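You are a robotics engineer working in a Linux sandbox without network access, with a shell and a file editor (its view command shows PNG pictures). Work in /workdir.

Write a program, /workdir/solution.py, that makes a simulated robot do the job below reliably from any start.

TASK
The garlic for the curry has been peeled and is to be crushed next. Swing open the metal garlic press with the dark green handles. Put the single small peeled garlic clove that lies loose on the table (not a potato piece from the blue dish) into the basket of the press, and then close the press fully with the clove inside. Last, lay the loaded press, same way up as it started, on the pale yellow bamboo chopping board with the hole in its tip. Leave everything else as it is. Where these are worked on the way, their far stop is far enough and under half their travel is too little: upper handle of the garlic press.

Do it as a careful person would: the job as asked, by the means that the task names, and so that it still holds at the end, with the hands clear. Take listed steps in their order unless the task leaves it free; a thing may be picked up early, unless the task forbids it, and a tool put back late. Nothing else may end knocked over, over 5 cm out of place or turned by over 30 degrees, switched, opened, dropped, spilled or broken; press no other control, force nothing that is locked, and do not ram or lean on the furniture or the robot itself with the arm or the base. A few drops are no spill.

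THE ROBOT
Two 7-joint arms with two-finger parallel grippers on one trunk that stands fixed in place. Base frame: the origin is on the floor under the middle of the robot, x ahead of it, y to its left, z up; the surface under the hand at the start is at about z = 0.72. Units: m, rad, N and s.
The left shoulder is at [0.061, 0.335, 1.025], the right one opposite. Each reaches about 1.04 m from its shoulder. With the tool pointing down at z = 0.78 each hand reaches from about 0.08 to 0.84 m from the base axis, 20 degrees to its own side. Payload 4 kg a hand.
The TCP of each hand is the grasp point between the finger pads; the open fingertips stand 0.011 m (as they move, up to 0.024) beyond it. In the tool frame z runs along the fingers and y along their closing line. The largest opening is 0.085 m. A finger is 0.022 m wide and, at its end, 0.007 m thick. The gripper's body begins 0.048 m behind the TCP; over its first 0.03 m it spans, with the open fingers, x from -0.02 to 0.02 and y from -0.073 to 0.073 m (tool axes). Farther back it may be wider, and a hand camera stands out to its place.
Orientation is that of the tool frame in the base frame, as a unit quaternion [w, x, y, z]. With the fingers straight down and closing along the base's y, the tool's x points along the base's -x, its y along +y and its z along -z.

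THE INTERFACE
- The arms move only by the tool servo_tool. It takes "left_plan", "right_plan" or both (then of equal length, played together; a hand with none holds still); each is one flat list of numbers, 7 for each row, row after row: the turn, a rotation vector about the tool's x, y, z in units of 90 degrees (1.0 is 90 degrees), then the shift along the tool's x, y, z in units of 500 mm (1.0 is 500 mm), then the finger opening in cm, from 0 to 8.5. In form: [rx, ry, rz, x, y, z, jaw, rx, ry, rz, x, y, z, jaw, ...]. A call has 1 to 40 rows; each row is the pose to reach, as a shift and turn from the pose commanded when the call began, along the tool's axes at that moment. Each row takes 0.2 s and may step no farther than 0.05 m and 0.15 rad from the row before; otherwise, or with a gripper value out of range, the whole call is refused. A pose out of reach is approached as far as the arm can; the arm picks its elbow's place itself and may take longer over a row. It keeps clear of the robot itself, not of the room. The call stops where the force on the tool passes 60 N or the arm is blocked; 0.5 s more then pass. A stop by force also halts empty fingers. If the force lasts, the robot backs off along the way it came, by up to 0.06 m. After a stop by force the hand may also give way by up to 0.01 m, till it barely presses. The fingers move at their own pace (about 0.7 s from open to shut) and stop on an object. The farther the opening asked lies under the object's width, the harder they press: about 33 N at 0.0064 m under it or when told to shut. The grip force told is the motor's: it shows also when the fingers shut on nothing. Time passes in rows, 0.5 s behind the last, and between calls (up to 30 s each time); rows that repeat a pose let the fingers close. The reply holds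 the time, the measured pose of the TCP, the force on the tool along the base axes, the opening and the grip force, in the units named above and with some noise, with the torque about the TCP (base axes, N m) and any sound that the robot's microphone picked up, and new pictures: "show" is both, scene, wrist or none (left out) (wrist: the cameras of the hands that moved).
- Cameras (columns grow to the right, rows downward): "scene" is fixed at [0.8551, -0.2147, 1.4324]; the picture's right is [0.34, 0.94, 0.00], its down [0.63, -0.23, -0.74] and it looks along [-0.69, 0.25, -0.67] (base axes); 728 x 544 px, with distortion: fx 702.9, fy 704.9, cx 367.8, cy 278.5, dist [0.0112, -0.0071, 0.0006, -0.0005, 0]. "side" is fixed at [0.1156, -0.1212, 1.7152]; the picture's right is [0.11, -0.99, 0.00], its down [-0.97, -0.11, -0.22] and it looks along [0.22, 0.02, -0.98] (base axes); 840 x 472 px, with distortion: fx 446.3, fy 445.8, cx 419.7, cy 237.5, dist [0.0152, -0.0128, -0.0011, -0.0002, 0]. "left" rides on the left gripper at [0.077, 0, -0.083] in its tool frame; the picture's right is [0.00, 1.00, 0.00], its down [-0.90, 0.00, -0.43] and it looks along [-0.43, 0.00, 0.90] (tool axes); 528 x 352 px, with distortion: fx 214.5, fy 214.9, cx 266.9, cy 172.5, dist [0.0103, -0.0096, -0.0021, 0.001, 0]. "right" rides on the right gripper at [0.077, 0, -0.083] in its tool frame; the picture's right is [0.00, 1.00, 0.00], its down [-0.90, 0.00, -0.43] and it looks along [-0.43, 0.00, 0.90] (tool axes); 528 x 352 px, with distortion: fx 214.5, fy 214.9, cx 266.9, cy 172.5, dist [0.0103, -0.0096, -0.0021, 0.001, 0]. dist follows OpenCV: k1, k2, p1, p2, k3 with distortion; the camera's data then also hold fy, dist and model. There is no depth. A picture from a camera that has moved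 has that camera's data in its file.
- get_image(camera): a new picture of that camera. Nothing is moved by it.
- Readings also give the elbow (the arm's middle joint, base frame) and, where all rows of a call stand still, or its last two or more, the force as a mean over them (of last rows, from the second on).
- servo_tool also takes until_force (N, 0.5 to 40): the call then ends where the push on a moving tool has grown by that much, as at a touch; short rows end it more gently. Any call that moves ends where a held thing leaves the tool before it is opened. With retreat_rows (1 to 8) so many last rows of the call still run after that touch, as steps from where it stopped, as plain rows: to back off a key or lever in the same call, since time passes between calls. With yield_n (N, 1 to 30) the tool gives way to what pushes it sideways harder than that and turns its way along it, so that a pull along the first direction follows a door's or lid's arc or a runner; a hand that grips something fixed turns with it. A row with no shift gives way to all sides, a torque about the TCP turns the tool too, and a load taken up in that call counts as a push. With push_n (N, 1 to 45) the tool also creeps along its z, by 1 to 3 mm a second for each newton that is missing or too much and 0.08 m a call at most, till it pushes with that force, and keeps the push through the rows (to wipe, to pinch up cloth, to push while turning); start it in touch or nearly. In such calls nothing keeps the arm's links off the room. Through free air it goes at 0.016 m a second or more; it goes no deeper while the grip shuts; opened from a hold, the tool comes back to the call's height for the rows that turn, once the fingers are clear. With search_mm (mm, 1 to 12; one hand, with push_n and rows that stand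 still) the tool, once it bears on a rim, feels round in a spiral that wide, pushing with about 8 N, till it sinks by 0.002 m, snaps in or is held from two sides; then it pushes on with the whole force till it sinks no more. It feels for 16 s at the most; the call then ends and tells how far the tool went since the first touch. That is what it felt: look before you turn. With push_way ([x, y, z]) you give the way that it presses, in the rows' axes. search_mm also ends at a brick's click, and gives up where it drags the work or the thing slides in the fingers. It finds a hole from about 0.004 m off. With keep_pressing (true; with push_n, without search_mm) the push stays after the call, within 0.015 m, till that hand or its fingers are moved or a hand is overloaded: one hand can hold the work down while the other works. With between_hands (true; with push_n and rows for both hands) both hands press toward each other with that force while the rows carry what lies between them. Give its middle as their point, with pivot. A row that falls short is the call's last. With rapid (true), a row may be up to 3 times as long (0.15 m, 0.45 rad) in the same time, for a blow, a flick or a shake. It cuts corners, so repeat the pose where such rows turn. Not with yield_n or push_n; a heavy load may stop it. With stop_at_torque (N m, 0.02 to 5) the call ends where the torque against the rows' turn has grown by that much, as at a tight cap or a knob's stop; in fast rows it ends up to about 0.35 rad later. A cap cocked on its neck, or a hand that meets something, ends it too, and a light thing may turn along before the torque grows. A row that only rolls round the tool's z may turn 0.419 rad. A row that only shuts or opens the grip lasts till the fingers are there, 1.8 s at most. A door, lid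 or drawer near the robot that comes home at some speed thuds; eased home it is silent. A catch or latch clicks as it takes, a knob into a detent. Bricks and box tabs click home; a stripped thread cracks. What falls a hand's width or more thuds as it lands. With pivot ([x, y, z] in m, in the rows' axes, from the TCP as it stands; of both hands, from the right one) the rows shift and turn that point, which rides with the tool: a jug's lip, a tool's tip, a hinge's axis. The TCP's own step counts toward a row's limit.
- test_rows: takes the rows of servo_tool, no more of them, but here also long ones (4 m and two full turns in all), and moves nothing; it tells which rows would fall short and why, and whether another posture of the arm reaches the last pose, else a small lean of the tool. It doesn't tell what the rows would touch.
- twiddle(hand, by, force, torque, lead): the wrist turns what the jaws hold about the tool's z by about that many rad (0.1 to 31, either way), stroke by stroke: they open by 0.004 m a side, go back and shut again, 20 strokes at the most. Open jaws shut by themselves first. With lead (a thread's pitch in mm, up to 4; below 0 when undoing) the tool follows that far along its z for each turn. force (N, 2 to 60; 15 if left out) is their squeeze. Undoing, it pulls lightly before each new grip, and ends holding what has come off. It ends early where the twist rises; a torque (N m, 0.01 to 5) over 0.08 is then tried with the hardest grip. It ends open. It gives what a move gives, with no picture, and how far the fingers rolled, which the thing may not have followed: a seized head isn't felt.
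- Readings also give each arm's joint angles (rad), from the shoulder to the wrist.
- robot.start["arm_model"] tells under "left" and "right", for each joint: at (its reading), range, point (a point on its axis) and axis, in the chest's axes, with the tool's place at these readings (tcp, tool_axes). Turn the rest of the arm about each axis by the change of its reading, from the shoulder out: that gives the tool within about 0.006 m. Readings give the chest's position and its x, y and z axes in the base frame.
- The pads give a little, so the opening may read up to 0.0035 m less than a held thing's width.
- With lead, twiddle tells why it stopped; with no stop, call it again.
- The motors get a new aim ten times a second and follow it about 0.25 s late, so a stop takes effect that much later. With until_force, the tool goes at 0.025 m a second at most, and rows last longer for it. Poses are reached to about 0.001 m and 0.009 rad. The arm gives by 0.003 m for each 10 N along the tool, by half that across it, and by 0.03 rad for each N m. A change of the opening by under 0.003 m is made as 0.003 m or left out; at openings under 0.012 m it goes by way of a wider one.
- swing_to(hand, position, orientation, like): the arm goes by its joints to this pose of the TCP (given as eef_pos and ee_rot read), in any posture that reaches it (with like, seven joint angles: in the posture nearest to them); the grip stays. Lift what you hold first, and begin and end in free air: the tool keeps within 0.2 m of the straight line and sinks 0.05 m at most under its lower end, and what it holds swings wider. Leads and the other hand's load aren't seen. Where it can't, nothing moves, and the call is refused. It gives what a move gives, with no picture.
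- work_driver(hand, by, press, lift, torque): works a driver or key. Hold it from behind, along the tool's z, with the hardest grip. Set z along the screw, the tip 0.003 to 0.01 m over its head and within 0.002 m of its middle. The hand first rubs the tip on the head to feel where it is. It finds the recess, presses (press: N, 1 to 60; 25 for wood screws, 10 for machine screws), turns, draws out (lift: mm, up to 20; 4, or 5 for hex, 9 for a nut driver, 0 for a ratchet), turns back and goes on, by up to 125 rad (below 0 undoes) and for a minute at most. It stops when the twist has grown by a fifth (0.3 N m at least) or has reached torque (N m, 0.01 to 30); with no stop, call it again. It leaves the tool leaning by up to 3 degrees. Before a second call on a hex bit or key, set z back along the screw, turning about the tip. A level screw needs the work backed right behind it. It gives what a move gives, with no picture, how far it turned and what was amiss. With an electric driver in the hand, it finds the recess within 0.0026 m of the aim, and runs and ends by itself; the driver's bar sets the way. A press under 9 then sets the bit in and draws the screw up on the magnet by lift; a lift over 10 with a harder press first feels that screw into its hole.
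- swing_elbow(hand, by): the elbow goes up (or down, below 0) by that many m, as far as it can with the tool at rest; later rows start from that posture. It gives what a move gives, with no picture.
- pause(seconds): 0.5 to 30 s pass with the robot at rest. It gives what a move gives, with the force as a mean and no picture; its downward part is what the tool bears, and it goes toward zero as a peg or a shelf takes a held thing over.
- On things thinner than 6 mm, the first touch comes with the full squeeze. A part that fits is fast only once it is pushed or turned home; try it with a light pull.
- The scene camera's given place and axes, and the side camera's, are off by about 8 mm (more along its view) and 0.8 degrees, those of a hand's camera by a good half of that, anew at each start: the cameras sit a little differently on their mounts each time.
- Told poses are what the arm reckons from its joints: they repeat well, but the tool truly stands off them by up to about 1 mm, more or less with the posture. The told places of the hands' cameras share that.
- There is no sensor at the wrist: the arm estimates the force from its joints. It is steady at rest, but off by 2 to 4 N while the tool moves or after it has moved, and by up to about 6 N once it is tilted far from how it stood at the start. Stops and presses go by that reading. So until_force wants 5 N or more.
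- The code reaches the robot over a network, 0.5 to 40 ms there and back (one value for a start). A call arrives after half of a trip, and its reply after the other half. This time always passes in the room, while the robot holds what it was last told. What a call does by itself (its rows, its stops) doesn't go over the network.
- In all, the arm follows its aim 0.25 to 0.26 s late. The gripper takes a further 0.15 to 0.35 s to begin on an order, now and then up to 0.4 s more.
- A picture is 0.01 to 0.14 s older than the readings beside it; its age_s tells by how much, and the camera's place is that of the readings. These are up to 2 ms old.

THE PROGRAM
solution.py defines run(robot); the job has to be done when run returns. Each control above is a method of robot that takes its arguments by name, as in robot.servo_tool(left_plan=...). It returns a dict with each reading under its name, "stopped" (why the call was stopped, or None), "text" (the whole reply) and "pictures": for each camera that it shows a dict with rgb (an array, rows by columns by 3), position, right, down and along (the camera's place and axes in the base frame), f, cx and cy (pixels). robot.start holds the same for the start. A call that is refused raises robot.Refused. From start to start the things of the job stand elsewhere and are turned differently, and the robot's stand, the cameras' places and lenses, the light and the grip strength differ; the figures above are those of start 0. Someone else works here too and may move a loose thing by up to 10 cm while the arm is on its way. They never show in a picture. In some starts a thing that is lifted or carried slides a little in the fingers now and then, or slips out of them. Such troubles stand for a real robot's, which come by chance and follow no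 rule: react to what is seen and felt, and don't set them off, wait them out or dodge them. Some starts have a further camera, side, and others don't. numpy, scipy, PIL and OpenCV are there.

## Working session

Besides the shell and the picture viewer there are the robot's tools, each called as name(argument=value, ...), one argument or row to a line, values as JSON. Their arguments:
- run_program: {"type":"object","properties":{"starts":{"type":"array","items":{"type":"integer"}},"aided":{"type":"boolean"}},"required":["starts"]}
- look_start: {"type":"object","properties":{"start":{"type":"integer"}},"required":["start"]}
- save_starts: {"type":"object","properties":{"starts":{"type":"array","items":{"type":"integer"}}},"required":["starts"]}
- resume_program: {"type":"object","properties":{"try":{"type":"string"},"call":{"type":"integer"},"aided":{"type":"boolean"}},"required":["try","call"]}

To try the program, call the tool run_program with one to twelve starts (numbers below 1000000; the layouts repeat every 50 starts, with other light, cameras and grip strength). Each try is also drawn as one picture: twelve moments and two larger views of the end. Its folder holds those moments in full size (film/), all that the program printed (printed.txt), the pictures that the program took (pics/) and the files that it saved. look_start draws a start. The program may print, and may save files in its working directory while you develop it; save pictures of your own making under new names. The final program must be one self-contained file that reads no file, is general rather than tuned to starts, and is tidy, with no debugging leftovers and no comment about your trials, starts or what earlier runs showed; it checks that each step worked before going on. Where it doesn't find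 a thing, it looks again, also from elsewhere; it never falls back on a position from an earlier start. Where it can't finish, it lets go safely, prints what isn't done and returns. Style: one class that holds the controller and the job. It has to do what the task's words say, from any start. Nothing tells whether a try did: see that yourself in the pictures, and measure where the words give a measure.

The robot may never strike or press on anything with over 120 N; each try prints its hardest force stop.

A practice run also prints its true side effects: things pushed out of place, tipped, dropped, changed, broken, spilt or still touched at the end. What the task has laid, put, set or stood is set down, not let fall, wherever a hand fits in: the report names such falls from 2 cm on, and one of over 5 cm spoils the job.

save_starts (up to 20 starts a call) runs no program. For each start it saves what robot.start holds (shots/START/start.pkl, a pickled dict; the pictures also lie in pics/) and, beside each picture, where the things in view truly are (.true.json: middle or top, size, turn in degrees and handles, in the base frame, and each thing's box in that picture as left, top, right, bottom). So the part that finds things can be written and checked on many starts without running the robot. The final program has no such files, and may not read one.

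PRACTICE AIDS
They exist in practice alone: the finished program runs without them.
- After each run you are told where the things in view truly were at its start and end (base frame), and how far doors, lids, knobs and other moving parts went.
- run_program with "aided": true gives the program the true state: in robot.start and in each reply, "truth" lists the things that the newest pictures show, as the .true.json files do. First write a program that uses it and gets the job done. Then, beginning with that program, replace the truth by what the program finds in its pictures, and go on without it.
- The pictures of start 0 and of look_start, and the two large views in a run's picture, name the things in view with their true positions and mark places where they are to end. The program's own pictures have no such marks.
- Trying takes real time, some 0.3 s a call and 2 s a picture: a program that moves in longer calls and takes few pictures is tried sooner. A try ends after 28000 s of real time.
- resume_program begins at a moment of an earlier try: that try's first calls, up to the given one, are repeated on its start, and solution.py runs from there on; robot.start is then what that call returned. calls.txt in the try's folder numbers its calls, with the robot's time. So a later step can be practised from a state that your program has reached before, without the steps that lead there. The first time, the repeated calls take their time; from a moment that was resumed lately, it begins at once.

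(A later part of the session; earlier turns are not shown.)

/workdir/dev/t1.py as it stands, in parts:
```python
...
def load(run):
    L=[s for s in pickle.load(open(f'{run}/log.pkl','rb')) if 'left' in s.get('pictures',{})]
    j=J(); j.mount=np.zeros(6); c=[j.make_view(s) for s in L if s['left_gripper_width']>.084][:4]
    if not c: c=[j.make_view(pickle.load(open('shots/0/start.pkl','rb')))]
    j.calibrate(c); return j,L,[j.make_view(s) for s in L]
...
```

View /workdir/runs/050_start2423/film.png

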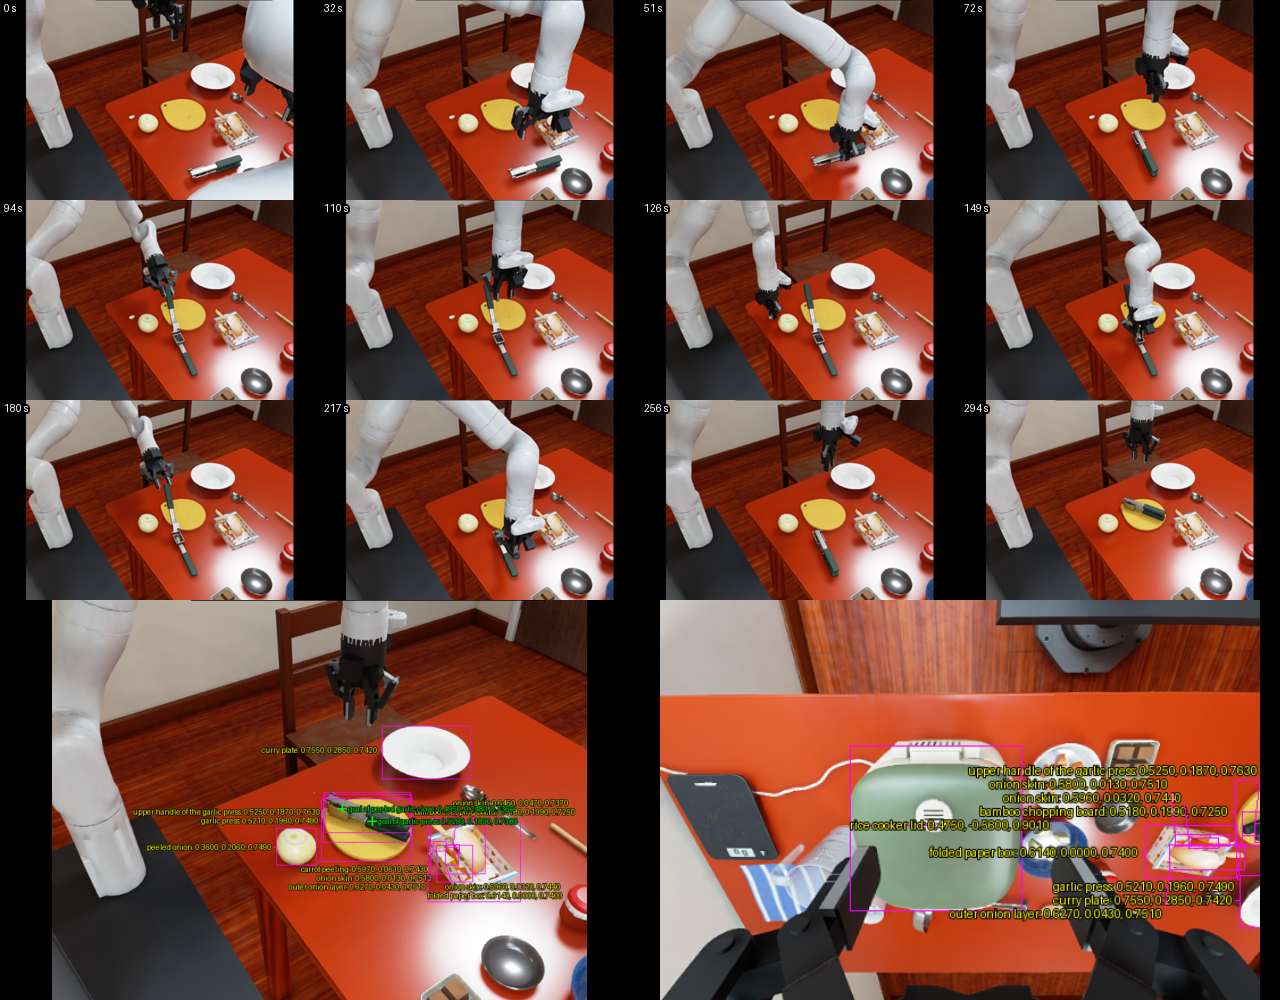

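View /workdir/runs/050_start2628/film.png

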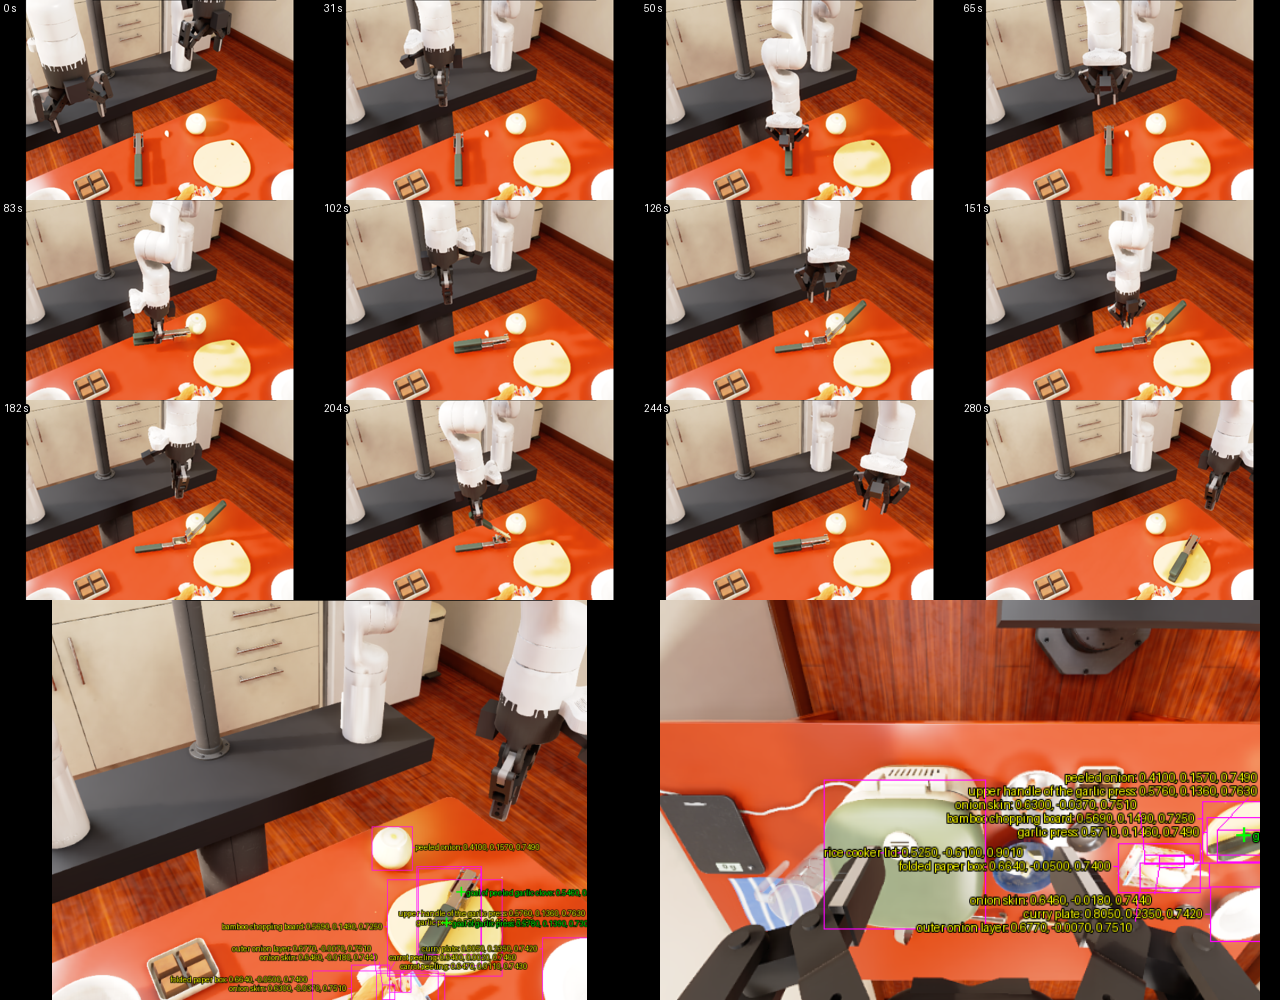

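```bash
cd /workdir && ls runs/050_start2628 runs/048_start11 runs/047_start40 && cat dev/boardtrack.py | head -30 && cat dev/sheet.py && grep -n "pickle\|\.pkl" dev/t13.py | head; python3 dev/boardtrack.py 050_start2628 2>&1 | tail -70
```

```text
runs/047_start40:
calls.txt
film
film.png
pics
printed.txt
solution.py

runs/048_start11:
calls.txt
film
film.png
pics
printed.txt
solution.py

runs/050_start2628:
calls.txt
film
film.png
pics
printed.txt
solution.py
import sys,glob,json
import numpy as np
from PIL import Image
run=sys.argv[1]
fs=sorted(glob.glob(run+'/pics/*_left.png'))
calls=[(int(l.split()[0]),l.split()[1]) for l in open(run+'/calls.txt') if 'get_image' in l]
for (c,t),f in zip(calls,fs[1:]):
    j=json.load(open(f[:-3]+'json')); print(c,t,f[-12:-9],np.round(j['position'],3).tolist(),end=' | ')
import sys
from PIL import Image, ImageDraw
run=sys.argv[1]; want=sys.argv[2:]
W=Image.new('RGB',(528*2,352*((len(want)+1)//2)))
for i,n in enumerate(want):
    im=Image.open(f'{run}/pics/{int(n):03d}_left.png').convert('RGB')
    ImageDraw.Draw(im).text((5,5),str(n),fill='white'); W.paste(im,(528*(i%2),352*(i//2)))
W.save('/tmp/sheet.png')
17:    D=pickle.load(open(run+'/log.pkl','rb')); L=D['log']; j=GarlicPressJob(Fake(L[0])); j.mount=D['mount']; j.room=D['room']; j.table_edge=D['margin']
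55:pickle.dump(R,open('/tmp/R.pkl','wb'))
Traceback (most recent call last):
  File "/workdir/dev/boardtrack.py", line 6, in <module>
    calls=[(int(l.split()[0]),l.split()[1]) for l in open(run+'/calls.txt') if 'get_image' in l]
                                                     ~~~~^^^^^^^^^^^^^^^^^^
FileNotFoundError: [Errno 2] No such file or directory: '050_start2628/calls.txt'
```

```bash
cd /workdir && python3 dev/boardtrack.py runs/050_start2628; echo; echo; awk 'NR>=40 && NR<=75' runs/050_start2628/calls.txt | cut -c1-170; echo; python3 dev/boardtrack.py runs/050_start2423; echo; awk 'NR>=140' runs/050_start2423/calls.txt | cut -c1-130
```

```text
4 6.3 005 [0.254, 0.159, 1.083] | 7 9.7 008 [0.254, -0.091, 1.083] | 10 19.2 012 [0.548, -0.075, 1.083] | 13 22.4 015 [0.548, 0.186, 1.083] | 16 32.8 019 [0.348, -0.155, 1.053] | 19 39.5 023 [0.518, -0.124, 0.952] | 21 40.9 025 [0.516, -0.124, 0.884] | 24 44.4 029 [0.517, -0.124, 0.83] | 27 47.2 032 [0.516, -0.126, 0.86] | 29 48.6 034 [0.509, -0.103, 0.87] | 36 59.6 043 [0.326, -0.105, 1.052] | 39 66.4 047 [0.5, -0.082, 0.952] | 41 67.8 049 [0.5, -0.083, 0.882] | 44 71.3 053 [0.5, -0.082, 0.83] | 47 74.1 056 [0.5, -0.081, 0.86] | 49 75.4 058 [0.496, -0.089, 0.87] | 51 77.0 061 [0.474, -0.11, 0.87] | 53 78.5 063 [0.446, -0.121, 0.87] | 55 79.9 065 [0.417, -0.12, 0.871] | 57 81.5 067 [0.398, -0.097, 0.87] | 59 82.7 070 [0.39, -0.078, 0.87] | 66 96.2 079 [0.536, 0.011, 1.054] | 69 104.5 083 [0.384, -0.094, 0.9] | 72 107.8 087 [0.395, -0.064, 0.875] | 80 127.4 097 [0.538, 0.009, 1.053] | 83 134.7 101 [0.411, -0.022, 0.912] | 87 142.7 106 [0.306, 0.079, 0.952] | 89 144.1 108 [0.307, 0.082, 0.878] | 101 159.2 121 [0.408, -0.029, 0.867] | 109 172.9 131 [0.538, 0.009, 1.053] | 112 180.3 134 [0.411, -0.022, 0.913] | 116 193.7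 140 [0.541, 0.311, 0.825] | 119 197.1 143 [0.523, 0.274, 0.814] | 128 217.9 154 [0.536, 0.009, 1.053] | 131 223.9 157 [0.376, -0.111, 0.998] | 133 225.1 159 [0.376, -0.113, 0.948] | 141 239.9 168 [0.537, 0.011, 1.052] | 144 244.4 172 [0.62, 0.074, 1.053] | 147 248.2 175 [0.392, -0.08, 0.952] | 149 249.6 177 [0.392, -0.081, 0.883] | 152 253.1 180 [0.391, -0.081, 0.83] | 155 256.1 183 [0.392, -0.082, 0.86] | 157 257.4 186 [0.409, -0.065, 0.87] | 159 258.8 188 [0.436, -0.043, 0.87] | 161 260.2 190 [0.464, -0.019, 0.871] | 163 261.5 192 [0.488, -0.006, 0.87] | 165 262.9 194 [0.535, 0.014, 0.871] | 167 264.3 196 [0.584, 0.04, 0.871] | 169 265.4 198 [0.612, 0.06, 0.87] | 170 265.5 199 [0.612, 0.06, 0.87] | 177 278.6 207 [0.65, 0.227, 1.052] | 

40 67.8 s servo_tool
41 67.8 s get_image
42 68.8 s servo_tool
43 71.3 s servo_tool
44 71.3 s get_image
45 72.7 s servo_tool
46 74.0 s servo_tool
47 74.1 s get_image
48 75.4 s servo_tool
49 75.4 s get_image
50 77.0 s servo_tool
51 77.0 s get_image
52 78.5 s servo_tool
53 78.5 s get_image
54 79.9 s servo_tool
55 79.9 s get_image
56 81.5 s servo_tool
57 81.5 s get_image
58 82.7 s servo_tool
59 82.7 s get_image
60 85.9 s servo_tool
61 87.4 s servo_tool
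62 88.9 s servo_tool
63 90.8 s servo_tool
64 95.2 s swing_to
65 96.1 s servo_tool
66 96.2 s get_image
67 102.2 s swing_to
68 104.5 s servo_tool
69 104.5 s get_image
70 105.5 s servo_tool
71 107.8 s servo_tool
72 107.8 s get_image
73 109.2 s servo_tool
74 117.1 s servo_tool
75 118.2 s servo_tool

4 6.9 005 [0.252, 0.158, 1.083] | 7 10.3 008 [0.253, -0.091, 1.082] | 10 19.8 012 [0.546, -0.074, 1.083] | 13 23.1 015 [0.546, 0.186, 1.082] | 16 33.5 019 [0.374, -0.173, 1.052] | 19 40.4 023 [0.534, -0.103, 0.952] | 21 41.8 025 [0.534, -0.103, 0.882] | 24 45.4 029 [0.535, -0.104, 0.83] | 27 48.0 032 [0.534, -0.104, 0.861] | 29 49.4 034 [0.521, -0.085, 0.871] | 31 50.7 037 [0.502, -0.056, 0.871] | 33 52.1 039 [0.481, -0.028, 0.87] | 35 53.5 041 [0.465, -0.017, 0.872] | 37 54.8 043 [0.45, -0.042, 0.871] | 39 56.2 046 [0.428, -0.058, 0.871] | 41 57.6 048 [0.4, -0.066, 0.87] | 43 58.7 050 [0.382, -0.065, 0.872] | 45 59.9 052 [0.373, -0.064, 0.871] | 52 73.0 061 [0.511, 0.039, 1.052] | 55 81.2 065 [0.368, -0.077, 0.9] | 58 84.5 069 [0.376, -0.048, 0.874] | 66 104.0 080 [0.511, 0.042, 1.053] | 69 111.3 084 [0.39, -0.004, 0.912] | 73 119.5 089 [0.411, 0.296, 0.952] | 75 120.9 091 [0.412, 0.299, 0.877] | 94 145.6 113 [0.389, -0.011, 0.918] | 102 158.9 123 [0.515, 0.042, 1.052] | 105 166.3 126 [0.39, -0.003, 0.913] | 109 179.7 132 [0.48, 0.342, 0.825] | 112 183.0 135 [0.473, 0.303, 0.816] | 121 203.7 146 [0.512, 0.041, 1.053] | 124 209.9 149 [0.366, -0.092, 1.014] | 126 211.1 151 [0.366, -0.093, 0.965] | 134 225.2 160 [0.513, 0.043, 1.053] | 137 229.9 164 [0.567, 0.125, 1.053] | 140 233.6 167 [0.375, -0.062, 0.952] | 142 235.0 169 [0.375, -0.064, 0.882] | 145 238.5 172 [0.375, -0.064, 0.829] | 148 241.2 176 [0.374, -0.064, 0.86] | 155 252.6 183 [0.514, 0.035, 1.054] | 158 257.4 187 [0.568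, 0.125, 1.053] | 161 261.0 190 [0.376, -0.062, 0.952] | 163 262.4 192 [0.376, -0.063, 0.883] | 166 265.9 195 [0.375, -0.064, 0.83] | 169 268.8 198 [0.375, -0.064, 0.86] | 171 270.2 201 [0.398, -0.063, 0.869] | 173 271.5 203 [0.429, -0.06, 0.871] | 175 272.9 205 [0.448, -0.049, 0.87] | 177 274.2 207 [0.475, -0.015, 0.87] | 179 275.6 209 [0.501, 0.021, 0.87] | 181 277.0 211 [0.527, 0.058, 0.869] | 183 278.2 213 [0.543, 0.083, 0.87] | 185 279.3 215 [0.56, 0.112, 0.87] | 186 279.4 216 [0.56, 0.112, 0.87] | 193 292.8 224 [0.597, 0.279, 1.053] | 
140 233.6 s get_image
141 235.0 s servo_tool
142 235.0 s get_image
143 236.0 s servo_tool
144 238.5 s servo_tool
145 238.5 s get_image
146 239.7 s servo_tool
147 241.2 s servo_tool
148 241.2 s get_image
149 242.5 s servo_tool
150 243.6 s servo_tool
151 244.9 s servo_tool
152 246.9 s servo_tool
153 251.7 s swing_to
154 252.6 s servo_tool
155 252.6 s get_image
156 256.4 s swing_to
157 257.4 s servo_tool
158 257.4 s get_image
159 259.5 s swing_to
160 261.0 s servo_tool
161 261.0 s get_image
162 262.4 s servo_tool
163 262.4 s get_image
164 263.4 s servo_tool
165 265.9 s servo_tool
166 265.9 s get_image
167 267.3 s servo_tool
168 268.8 s servo_tool
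169 268.8 s get_image
170 270.1 s servo_tool
171 270.2 s get_image
172 271.5 s servo_tool
173 271.5 s get_image
174 272.9 s servo_tool
175 272.9 s get_image
176 274.2 s servo_tool
177 274.2 s get_image
178 275.6 s servo_tool
179 275.6 s get_image
180 277.0 s servo_tool
181 277.0 s get_image
182 278.2 s servo_tool
183 278.2 s get_image
184 279.3 s servo_tool
185 279.3 s get_image
186 279.4 s get_image
187 281.9 s servo_tool
188 283.4 s servo_tool
189 284.9 s servo_tool
190 286.8 s servo_tool
191 291.9 s swing_to
192 292.8 s servo_tool
193 292.8 s get_image
194 293.9 s servo_tool
```

```bash
cd /workdir && ls -d runs/*/log.pkl | tail -4; python3 - <<'E'
import pickle,glob
for f in sorted(glob.glob('runs/*/log.pkl'))[-4:]:
    L=pickle.load(open(f,'rb'))['log']
    print(f,len(L), type(L[0]))
    last=None
    for i,e in enumerate(L):
        r=e if isinstance(e,dict) else [x for x in e if isinstance(x,dict)][-1]
        tr=r.get('truth')
        if not tr: continue
        items=tr if isinstance(tr,list) else tr.get('things',[])
        c=[t for t in items if 'clove' in str(t.get('name',''))]
        h=[t for t in items if 'upper handle' in str(t.get('name',''))]
        if c:
            m=c[0].get('middle')
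            s=(m[2]<0)
            if last is not None and s!=last[0]:
                print('  before',last[1:]); print('  after',i,r.get('t'),m,{k:v for k,v in (h[0] if h else {}).items() if k not in('box','boxes')})
            last=(s,i,r.get('t'),m,{k:v for k,v in (h[0] if h else {}).items() if k not in('box','boxes')})
E
```

```text
runs/042_start71/log.pkl
runs/042_start74/log.pkl
runs/046_start29/log.pkl
runs/046_start328/log.pkl
runs/042_start71/log.pkl 217 <class 'dict'>Traceback (most recent call last):
  File "<stdin>", line 15, in <module>
TypeError: 'NoneType' object is not subscriptable
```

```bash
cd /workdir && python3 - <<'E'
import pickle,glob
for f in sorted(glob.glob('runs/*/log.pkl'))[-4:]:
    L=pickle.load(open(f,'rb'))['log']
    print(f,len(L))
    last=None
    for i,r in enumerate(L):
        tr=r.get('truth')
        if not tr: continue
        items=tr if isinstance(tr,list) else tr.get('things',[])
        c=[t for t in items if 'clove' in str(t.get('name','')) and t.get('middle')]
        h=[t for t in items if 'upper handle' in str(t.get('name',''))]
        b=[t for t in items if 'basket' in str(t.get('name',''))]
        if c:
            m=c[0]['middle']; s=m[2]<0
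            cur=(s,i,r.get('t'),m,{k:v for k,v in (h[0] if h else {}).items() if 'turn' in k or 'open' in k or 'at'==k},(b[0].get('top') if b else None))
            if last is not None and s!=last[0]:
                print('  before',last[1:]); print('  after ',cur[1:])
            last=cur
    print('  last',last)
E
python3 dev/sheet.py runs/050_start2628 29 32 34 134 && cp /tmp/sheet.png /tmp/s1.png; python3 dev/sheet.py runs/050_start2423 172 176 195 198 && cp /tmp/sheet.png /tmp/s2.png; grep -n "slipped" -B14 -A3 solution.py | sed -n 1,70p
```

```text
runs/042_start71/log.pkl 217
  last None
runs/042_start74/log.pkl 206
  last None
runs/046_start29/log.pkl 223
  last None
runs/046_start328/log.pkl 203
  last None
796-                wanted = min(0.012, gaps[0], gaps[-1])
797-                off_table = max(min(self.table_edge + 0.05, here[0], goal[0]) - via[0], 0)
798-                cost += 20 * max(wanted - gaps.min(), 0) + 20 * max(-gaps.min(), 0) + 5 * off_table
799-                cost += 0.003 * np.sum(self.gap_to_things(poses[:, :3] * [1, 1, 0]) < 0.02)
800-                cost += 10 * (twist(poses).max() > TWIST_LIMIT + 0.1)
801-                best = min(best, (cost, route), key=lambda option: option[0])
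802-        return [raised(pose, max(pose[2], self.resting_height + CARRY_LIFT)) for pose in best[1]]
803-
804-    def carry(self, goal, load, open_press=None, has_slid=lambda: False):
805-        """Carry in short legs and check the load after each, so that one that sags can't push things far."""
806-        poses = self.path([self.where(), *self.route(goal, load, open_press)], CARRY_LEG / 3)
807-        for leg in np.array_split(poses, -(-len(poses) // 3)):
808-            self.move(*leg)
809-            if not self.holds() or has_slid():
810:                raise RuntimeError("the load has slipped")
811-
812-    # ------------------------------------------------------------------ where the hand takes hold
813-
```

View /tmp/s1.png

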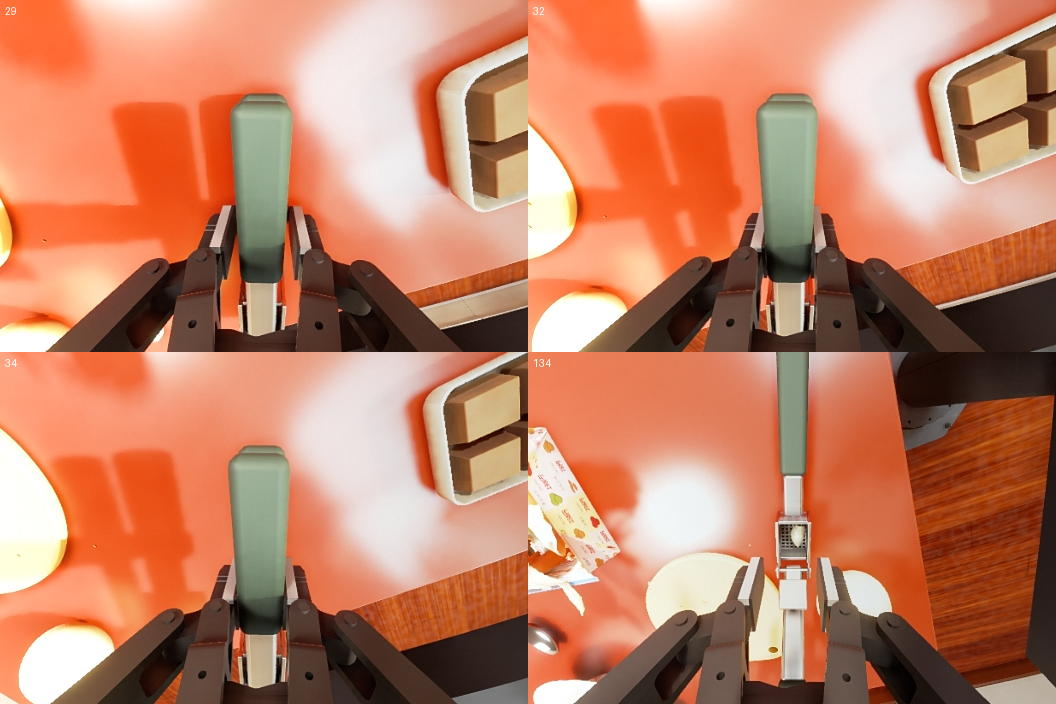

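View /tmp/s2.png

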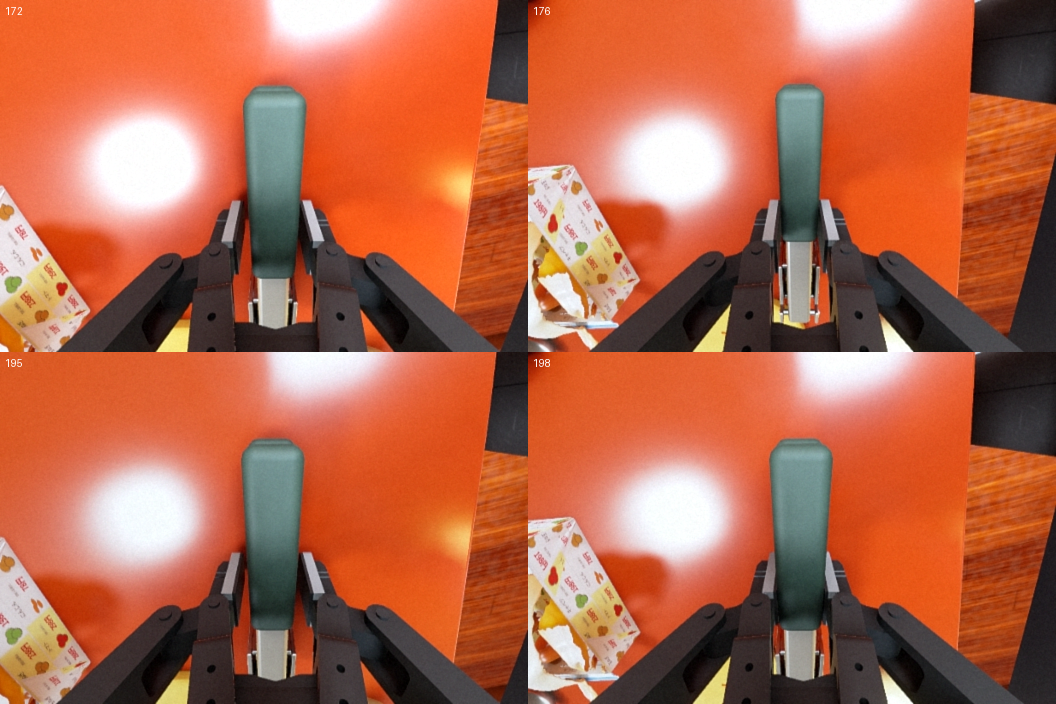

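```bash
cd /workdir && python3 - <<'E'
import pickle,glob
f='runs/046_start328/log.pkl'
L=pickle.load(open(f,'rb'))['log']
print(list(L[5].keys()))
for r in L:
    if r.get('truth'):
        tr=r['truth']; print(type(tr)); print(str(tr)[:700]); break
E
```

```text
['left_eef_pos', 'left_ee_rot', 'left_ft_force', 'left_wrist_torque', 'left_gripper_width', 'left_gripper_force', 'left_joint angles', 'left_elbow', 'stopped', 'text', 't', 'right_eef_pos', 'right_ee_rot', 'right_ft_force', 'right_wrist_torque', 'right_gripper_width', 'right_gripper_force', 'right_joint angles', 'right_elbow', 'chest position', 'chest axes', 'truth', 'pictures', 'call', 'kw', 'where']
<class 'list'>
[{'name': 'upper handle of the garlic press', 'centre': [0.44, -0.086, 0.752], 'handles': [[0.486, -0.109, 0.754]], 'moves': 'turns', 'axis': [-0.45, -0.89, 0.0], 'pivot': [0.354, -0.042, 0.75], 'now': -0.0, 'shut_open': [0.0, 125.0]}, {'name': 'peeled garlic clove', 'centre': [0.378, 0.056, 0.725], 'size': [0.027, 0.015, 0.011], 'yaw': -20.0, 'tilt': 7, 'foot_top_z': [0.718, 0.732]}, {'name': 'basket of the garlic press', 'top': [0.379, -0.055, 0.726], 'size': [0.037, 0.025], 'yaw': -27.0}, {'name': 'garlic press', 'centre': [0.431, -0.081, 0.738], 'size': [0.184, 0.032, 0.036], 'yaw': -27.0, 'tilt': 0, 'foot_top_z': [0.72, 0.756]}, {'name': 'bamboo chopping board', 'top': [0.579, 0.139, 0.
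```

```bash
cd /workdir && python3 - <<'E'
import pickle,glob
for f in sorted(glob.glob('runs/*/log.pkl'))[-4:]:
    L=pickle.load(open(f,'rb'))['log']
    print(f,len(L))
    last=None
    for i,r in enumerate(L):
        tr=r.get('truth') or []
        c=[t for t in tr if 'clove' in t['name']]
        h=[t for t in tr if 'upper handle' in t['name']]
        b=[t for t in tr if 'basket' in t['name']]
        if c:
            m=c[0]['centre']; s=m[2]<0
            cur=(s,i,r.get('t'),r.get('where'),'clove',m,'handle',h[0]['now'] if h else None,'basket',b[0]['top'] if b else None)
            if last is not None and s!=last[0]:
                print('  before',last[1:]); print('  after ',cur[1:])
            last=cur
E
md5sum solution.py runs/050_start3348/solution.py; grep -nE "open\(|pickle|truth|imwrite|\.save\(" solution.py; ls /workdir
```

```text
runs/042_start71/log.pkl 217
  before (124, 223.1, 'crush_clove', 'clove', [0.421, 0.083, 0.73], 'handle', 13.6, 'basket', [0.415, 0.087, 0.726])
  after  (125, 224.6, 'crush_clove', 'clove', [-12.53, 79.197, -99.995], 'handle', 15.7, 'basket', [0.415, 0.087, 0.726])
runs/042_start74/log.pkl 206
  before (119, 215.4, 'crush_clove', 'clove', [0.404, 0.145, 0.73], 'handle', 11.9, 'basket', [0.408, 0.15, 0.726])
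  after  (120, 217.0, 'crush_clove', 'clove', [-12.499, 79.252, -99.995], 'handle', 12.8, 'basket', [0.407, 0.149, 0.726])
runs/046_start29/log.pkl 223
  before (180, 327.9, 'crush_clove', 'clove', [0.396, 0.045, 0.731], 'handle', 13.5, 'basket', [0.402, 0.045, 0.726])
  after  (181, 329.5, 'crush_clove', 'clove', [-12.531, 79.147, -99.995], 'handle', 11.6, 'basket', [0.402, 0.045, 0.726])
runs/046_start328/log.pkl 203
  before (156, 291.6, 'crush_clove', 'clove', [0.433, 0.048, 0.731], 'handle', 12.3, 'basket', [0.431, 0.055, 0.726])
  after  (157, 293.1, 'crush_clove', 'clove', [-12.449, 79.152, -99.995], 'handle', 14.2, 'basket', [0.431, 0.054, 0.726])
eb5411bb4fdd17e1a1e24c2040a34570  solution.py
eb5411bb4fdd17e1a1e24c2040a34570  runs/050_start3348/solution.py
build.sh
dev
old
pics
runs
shots
solution.py
solution_v1_14of14.py
src
src_ctx6
start0
```

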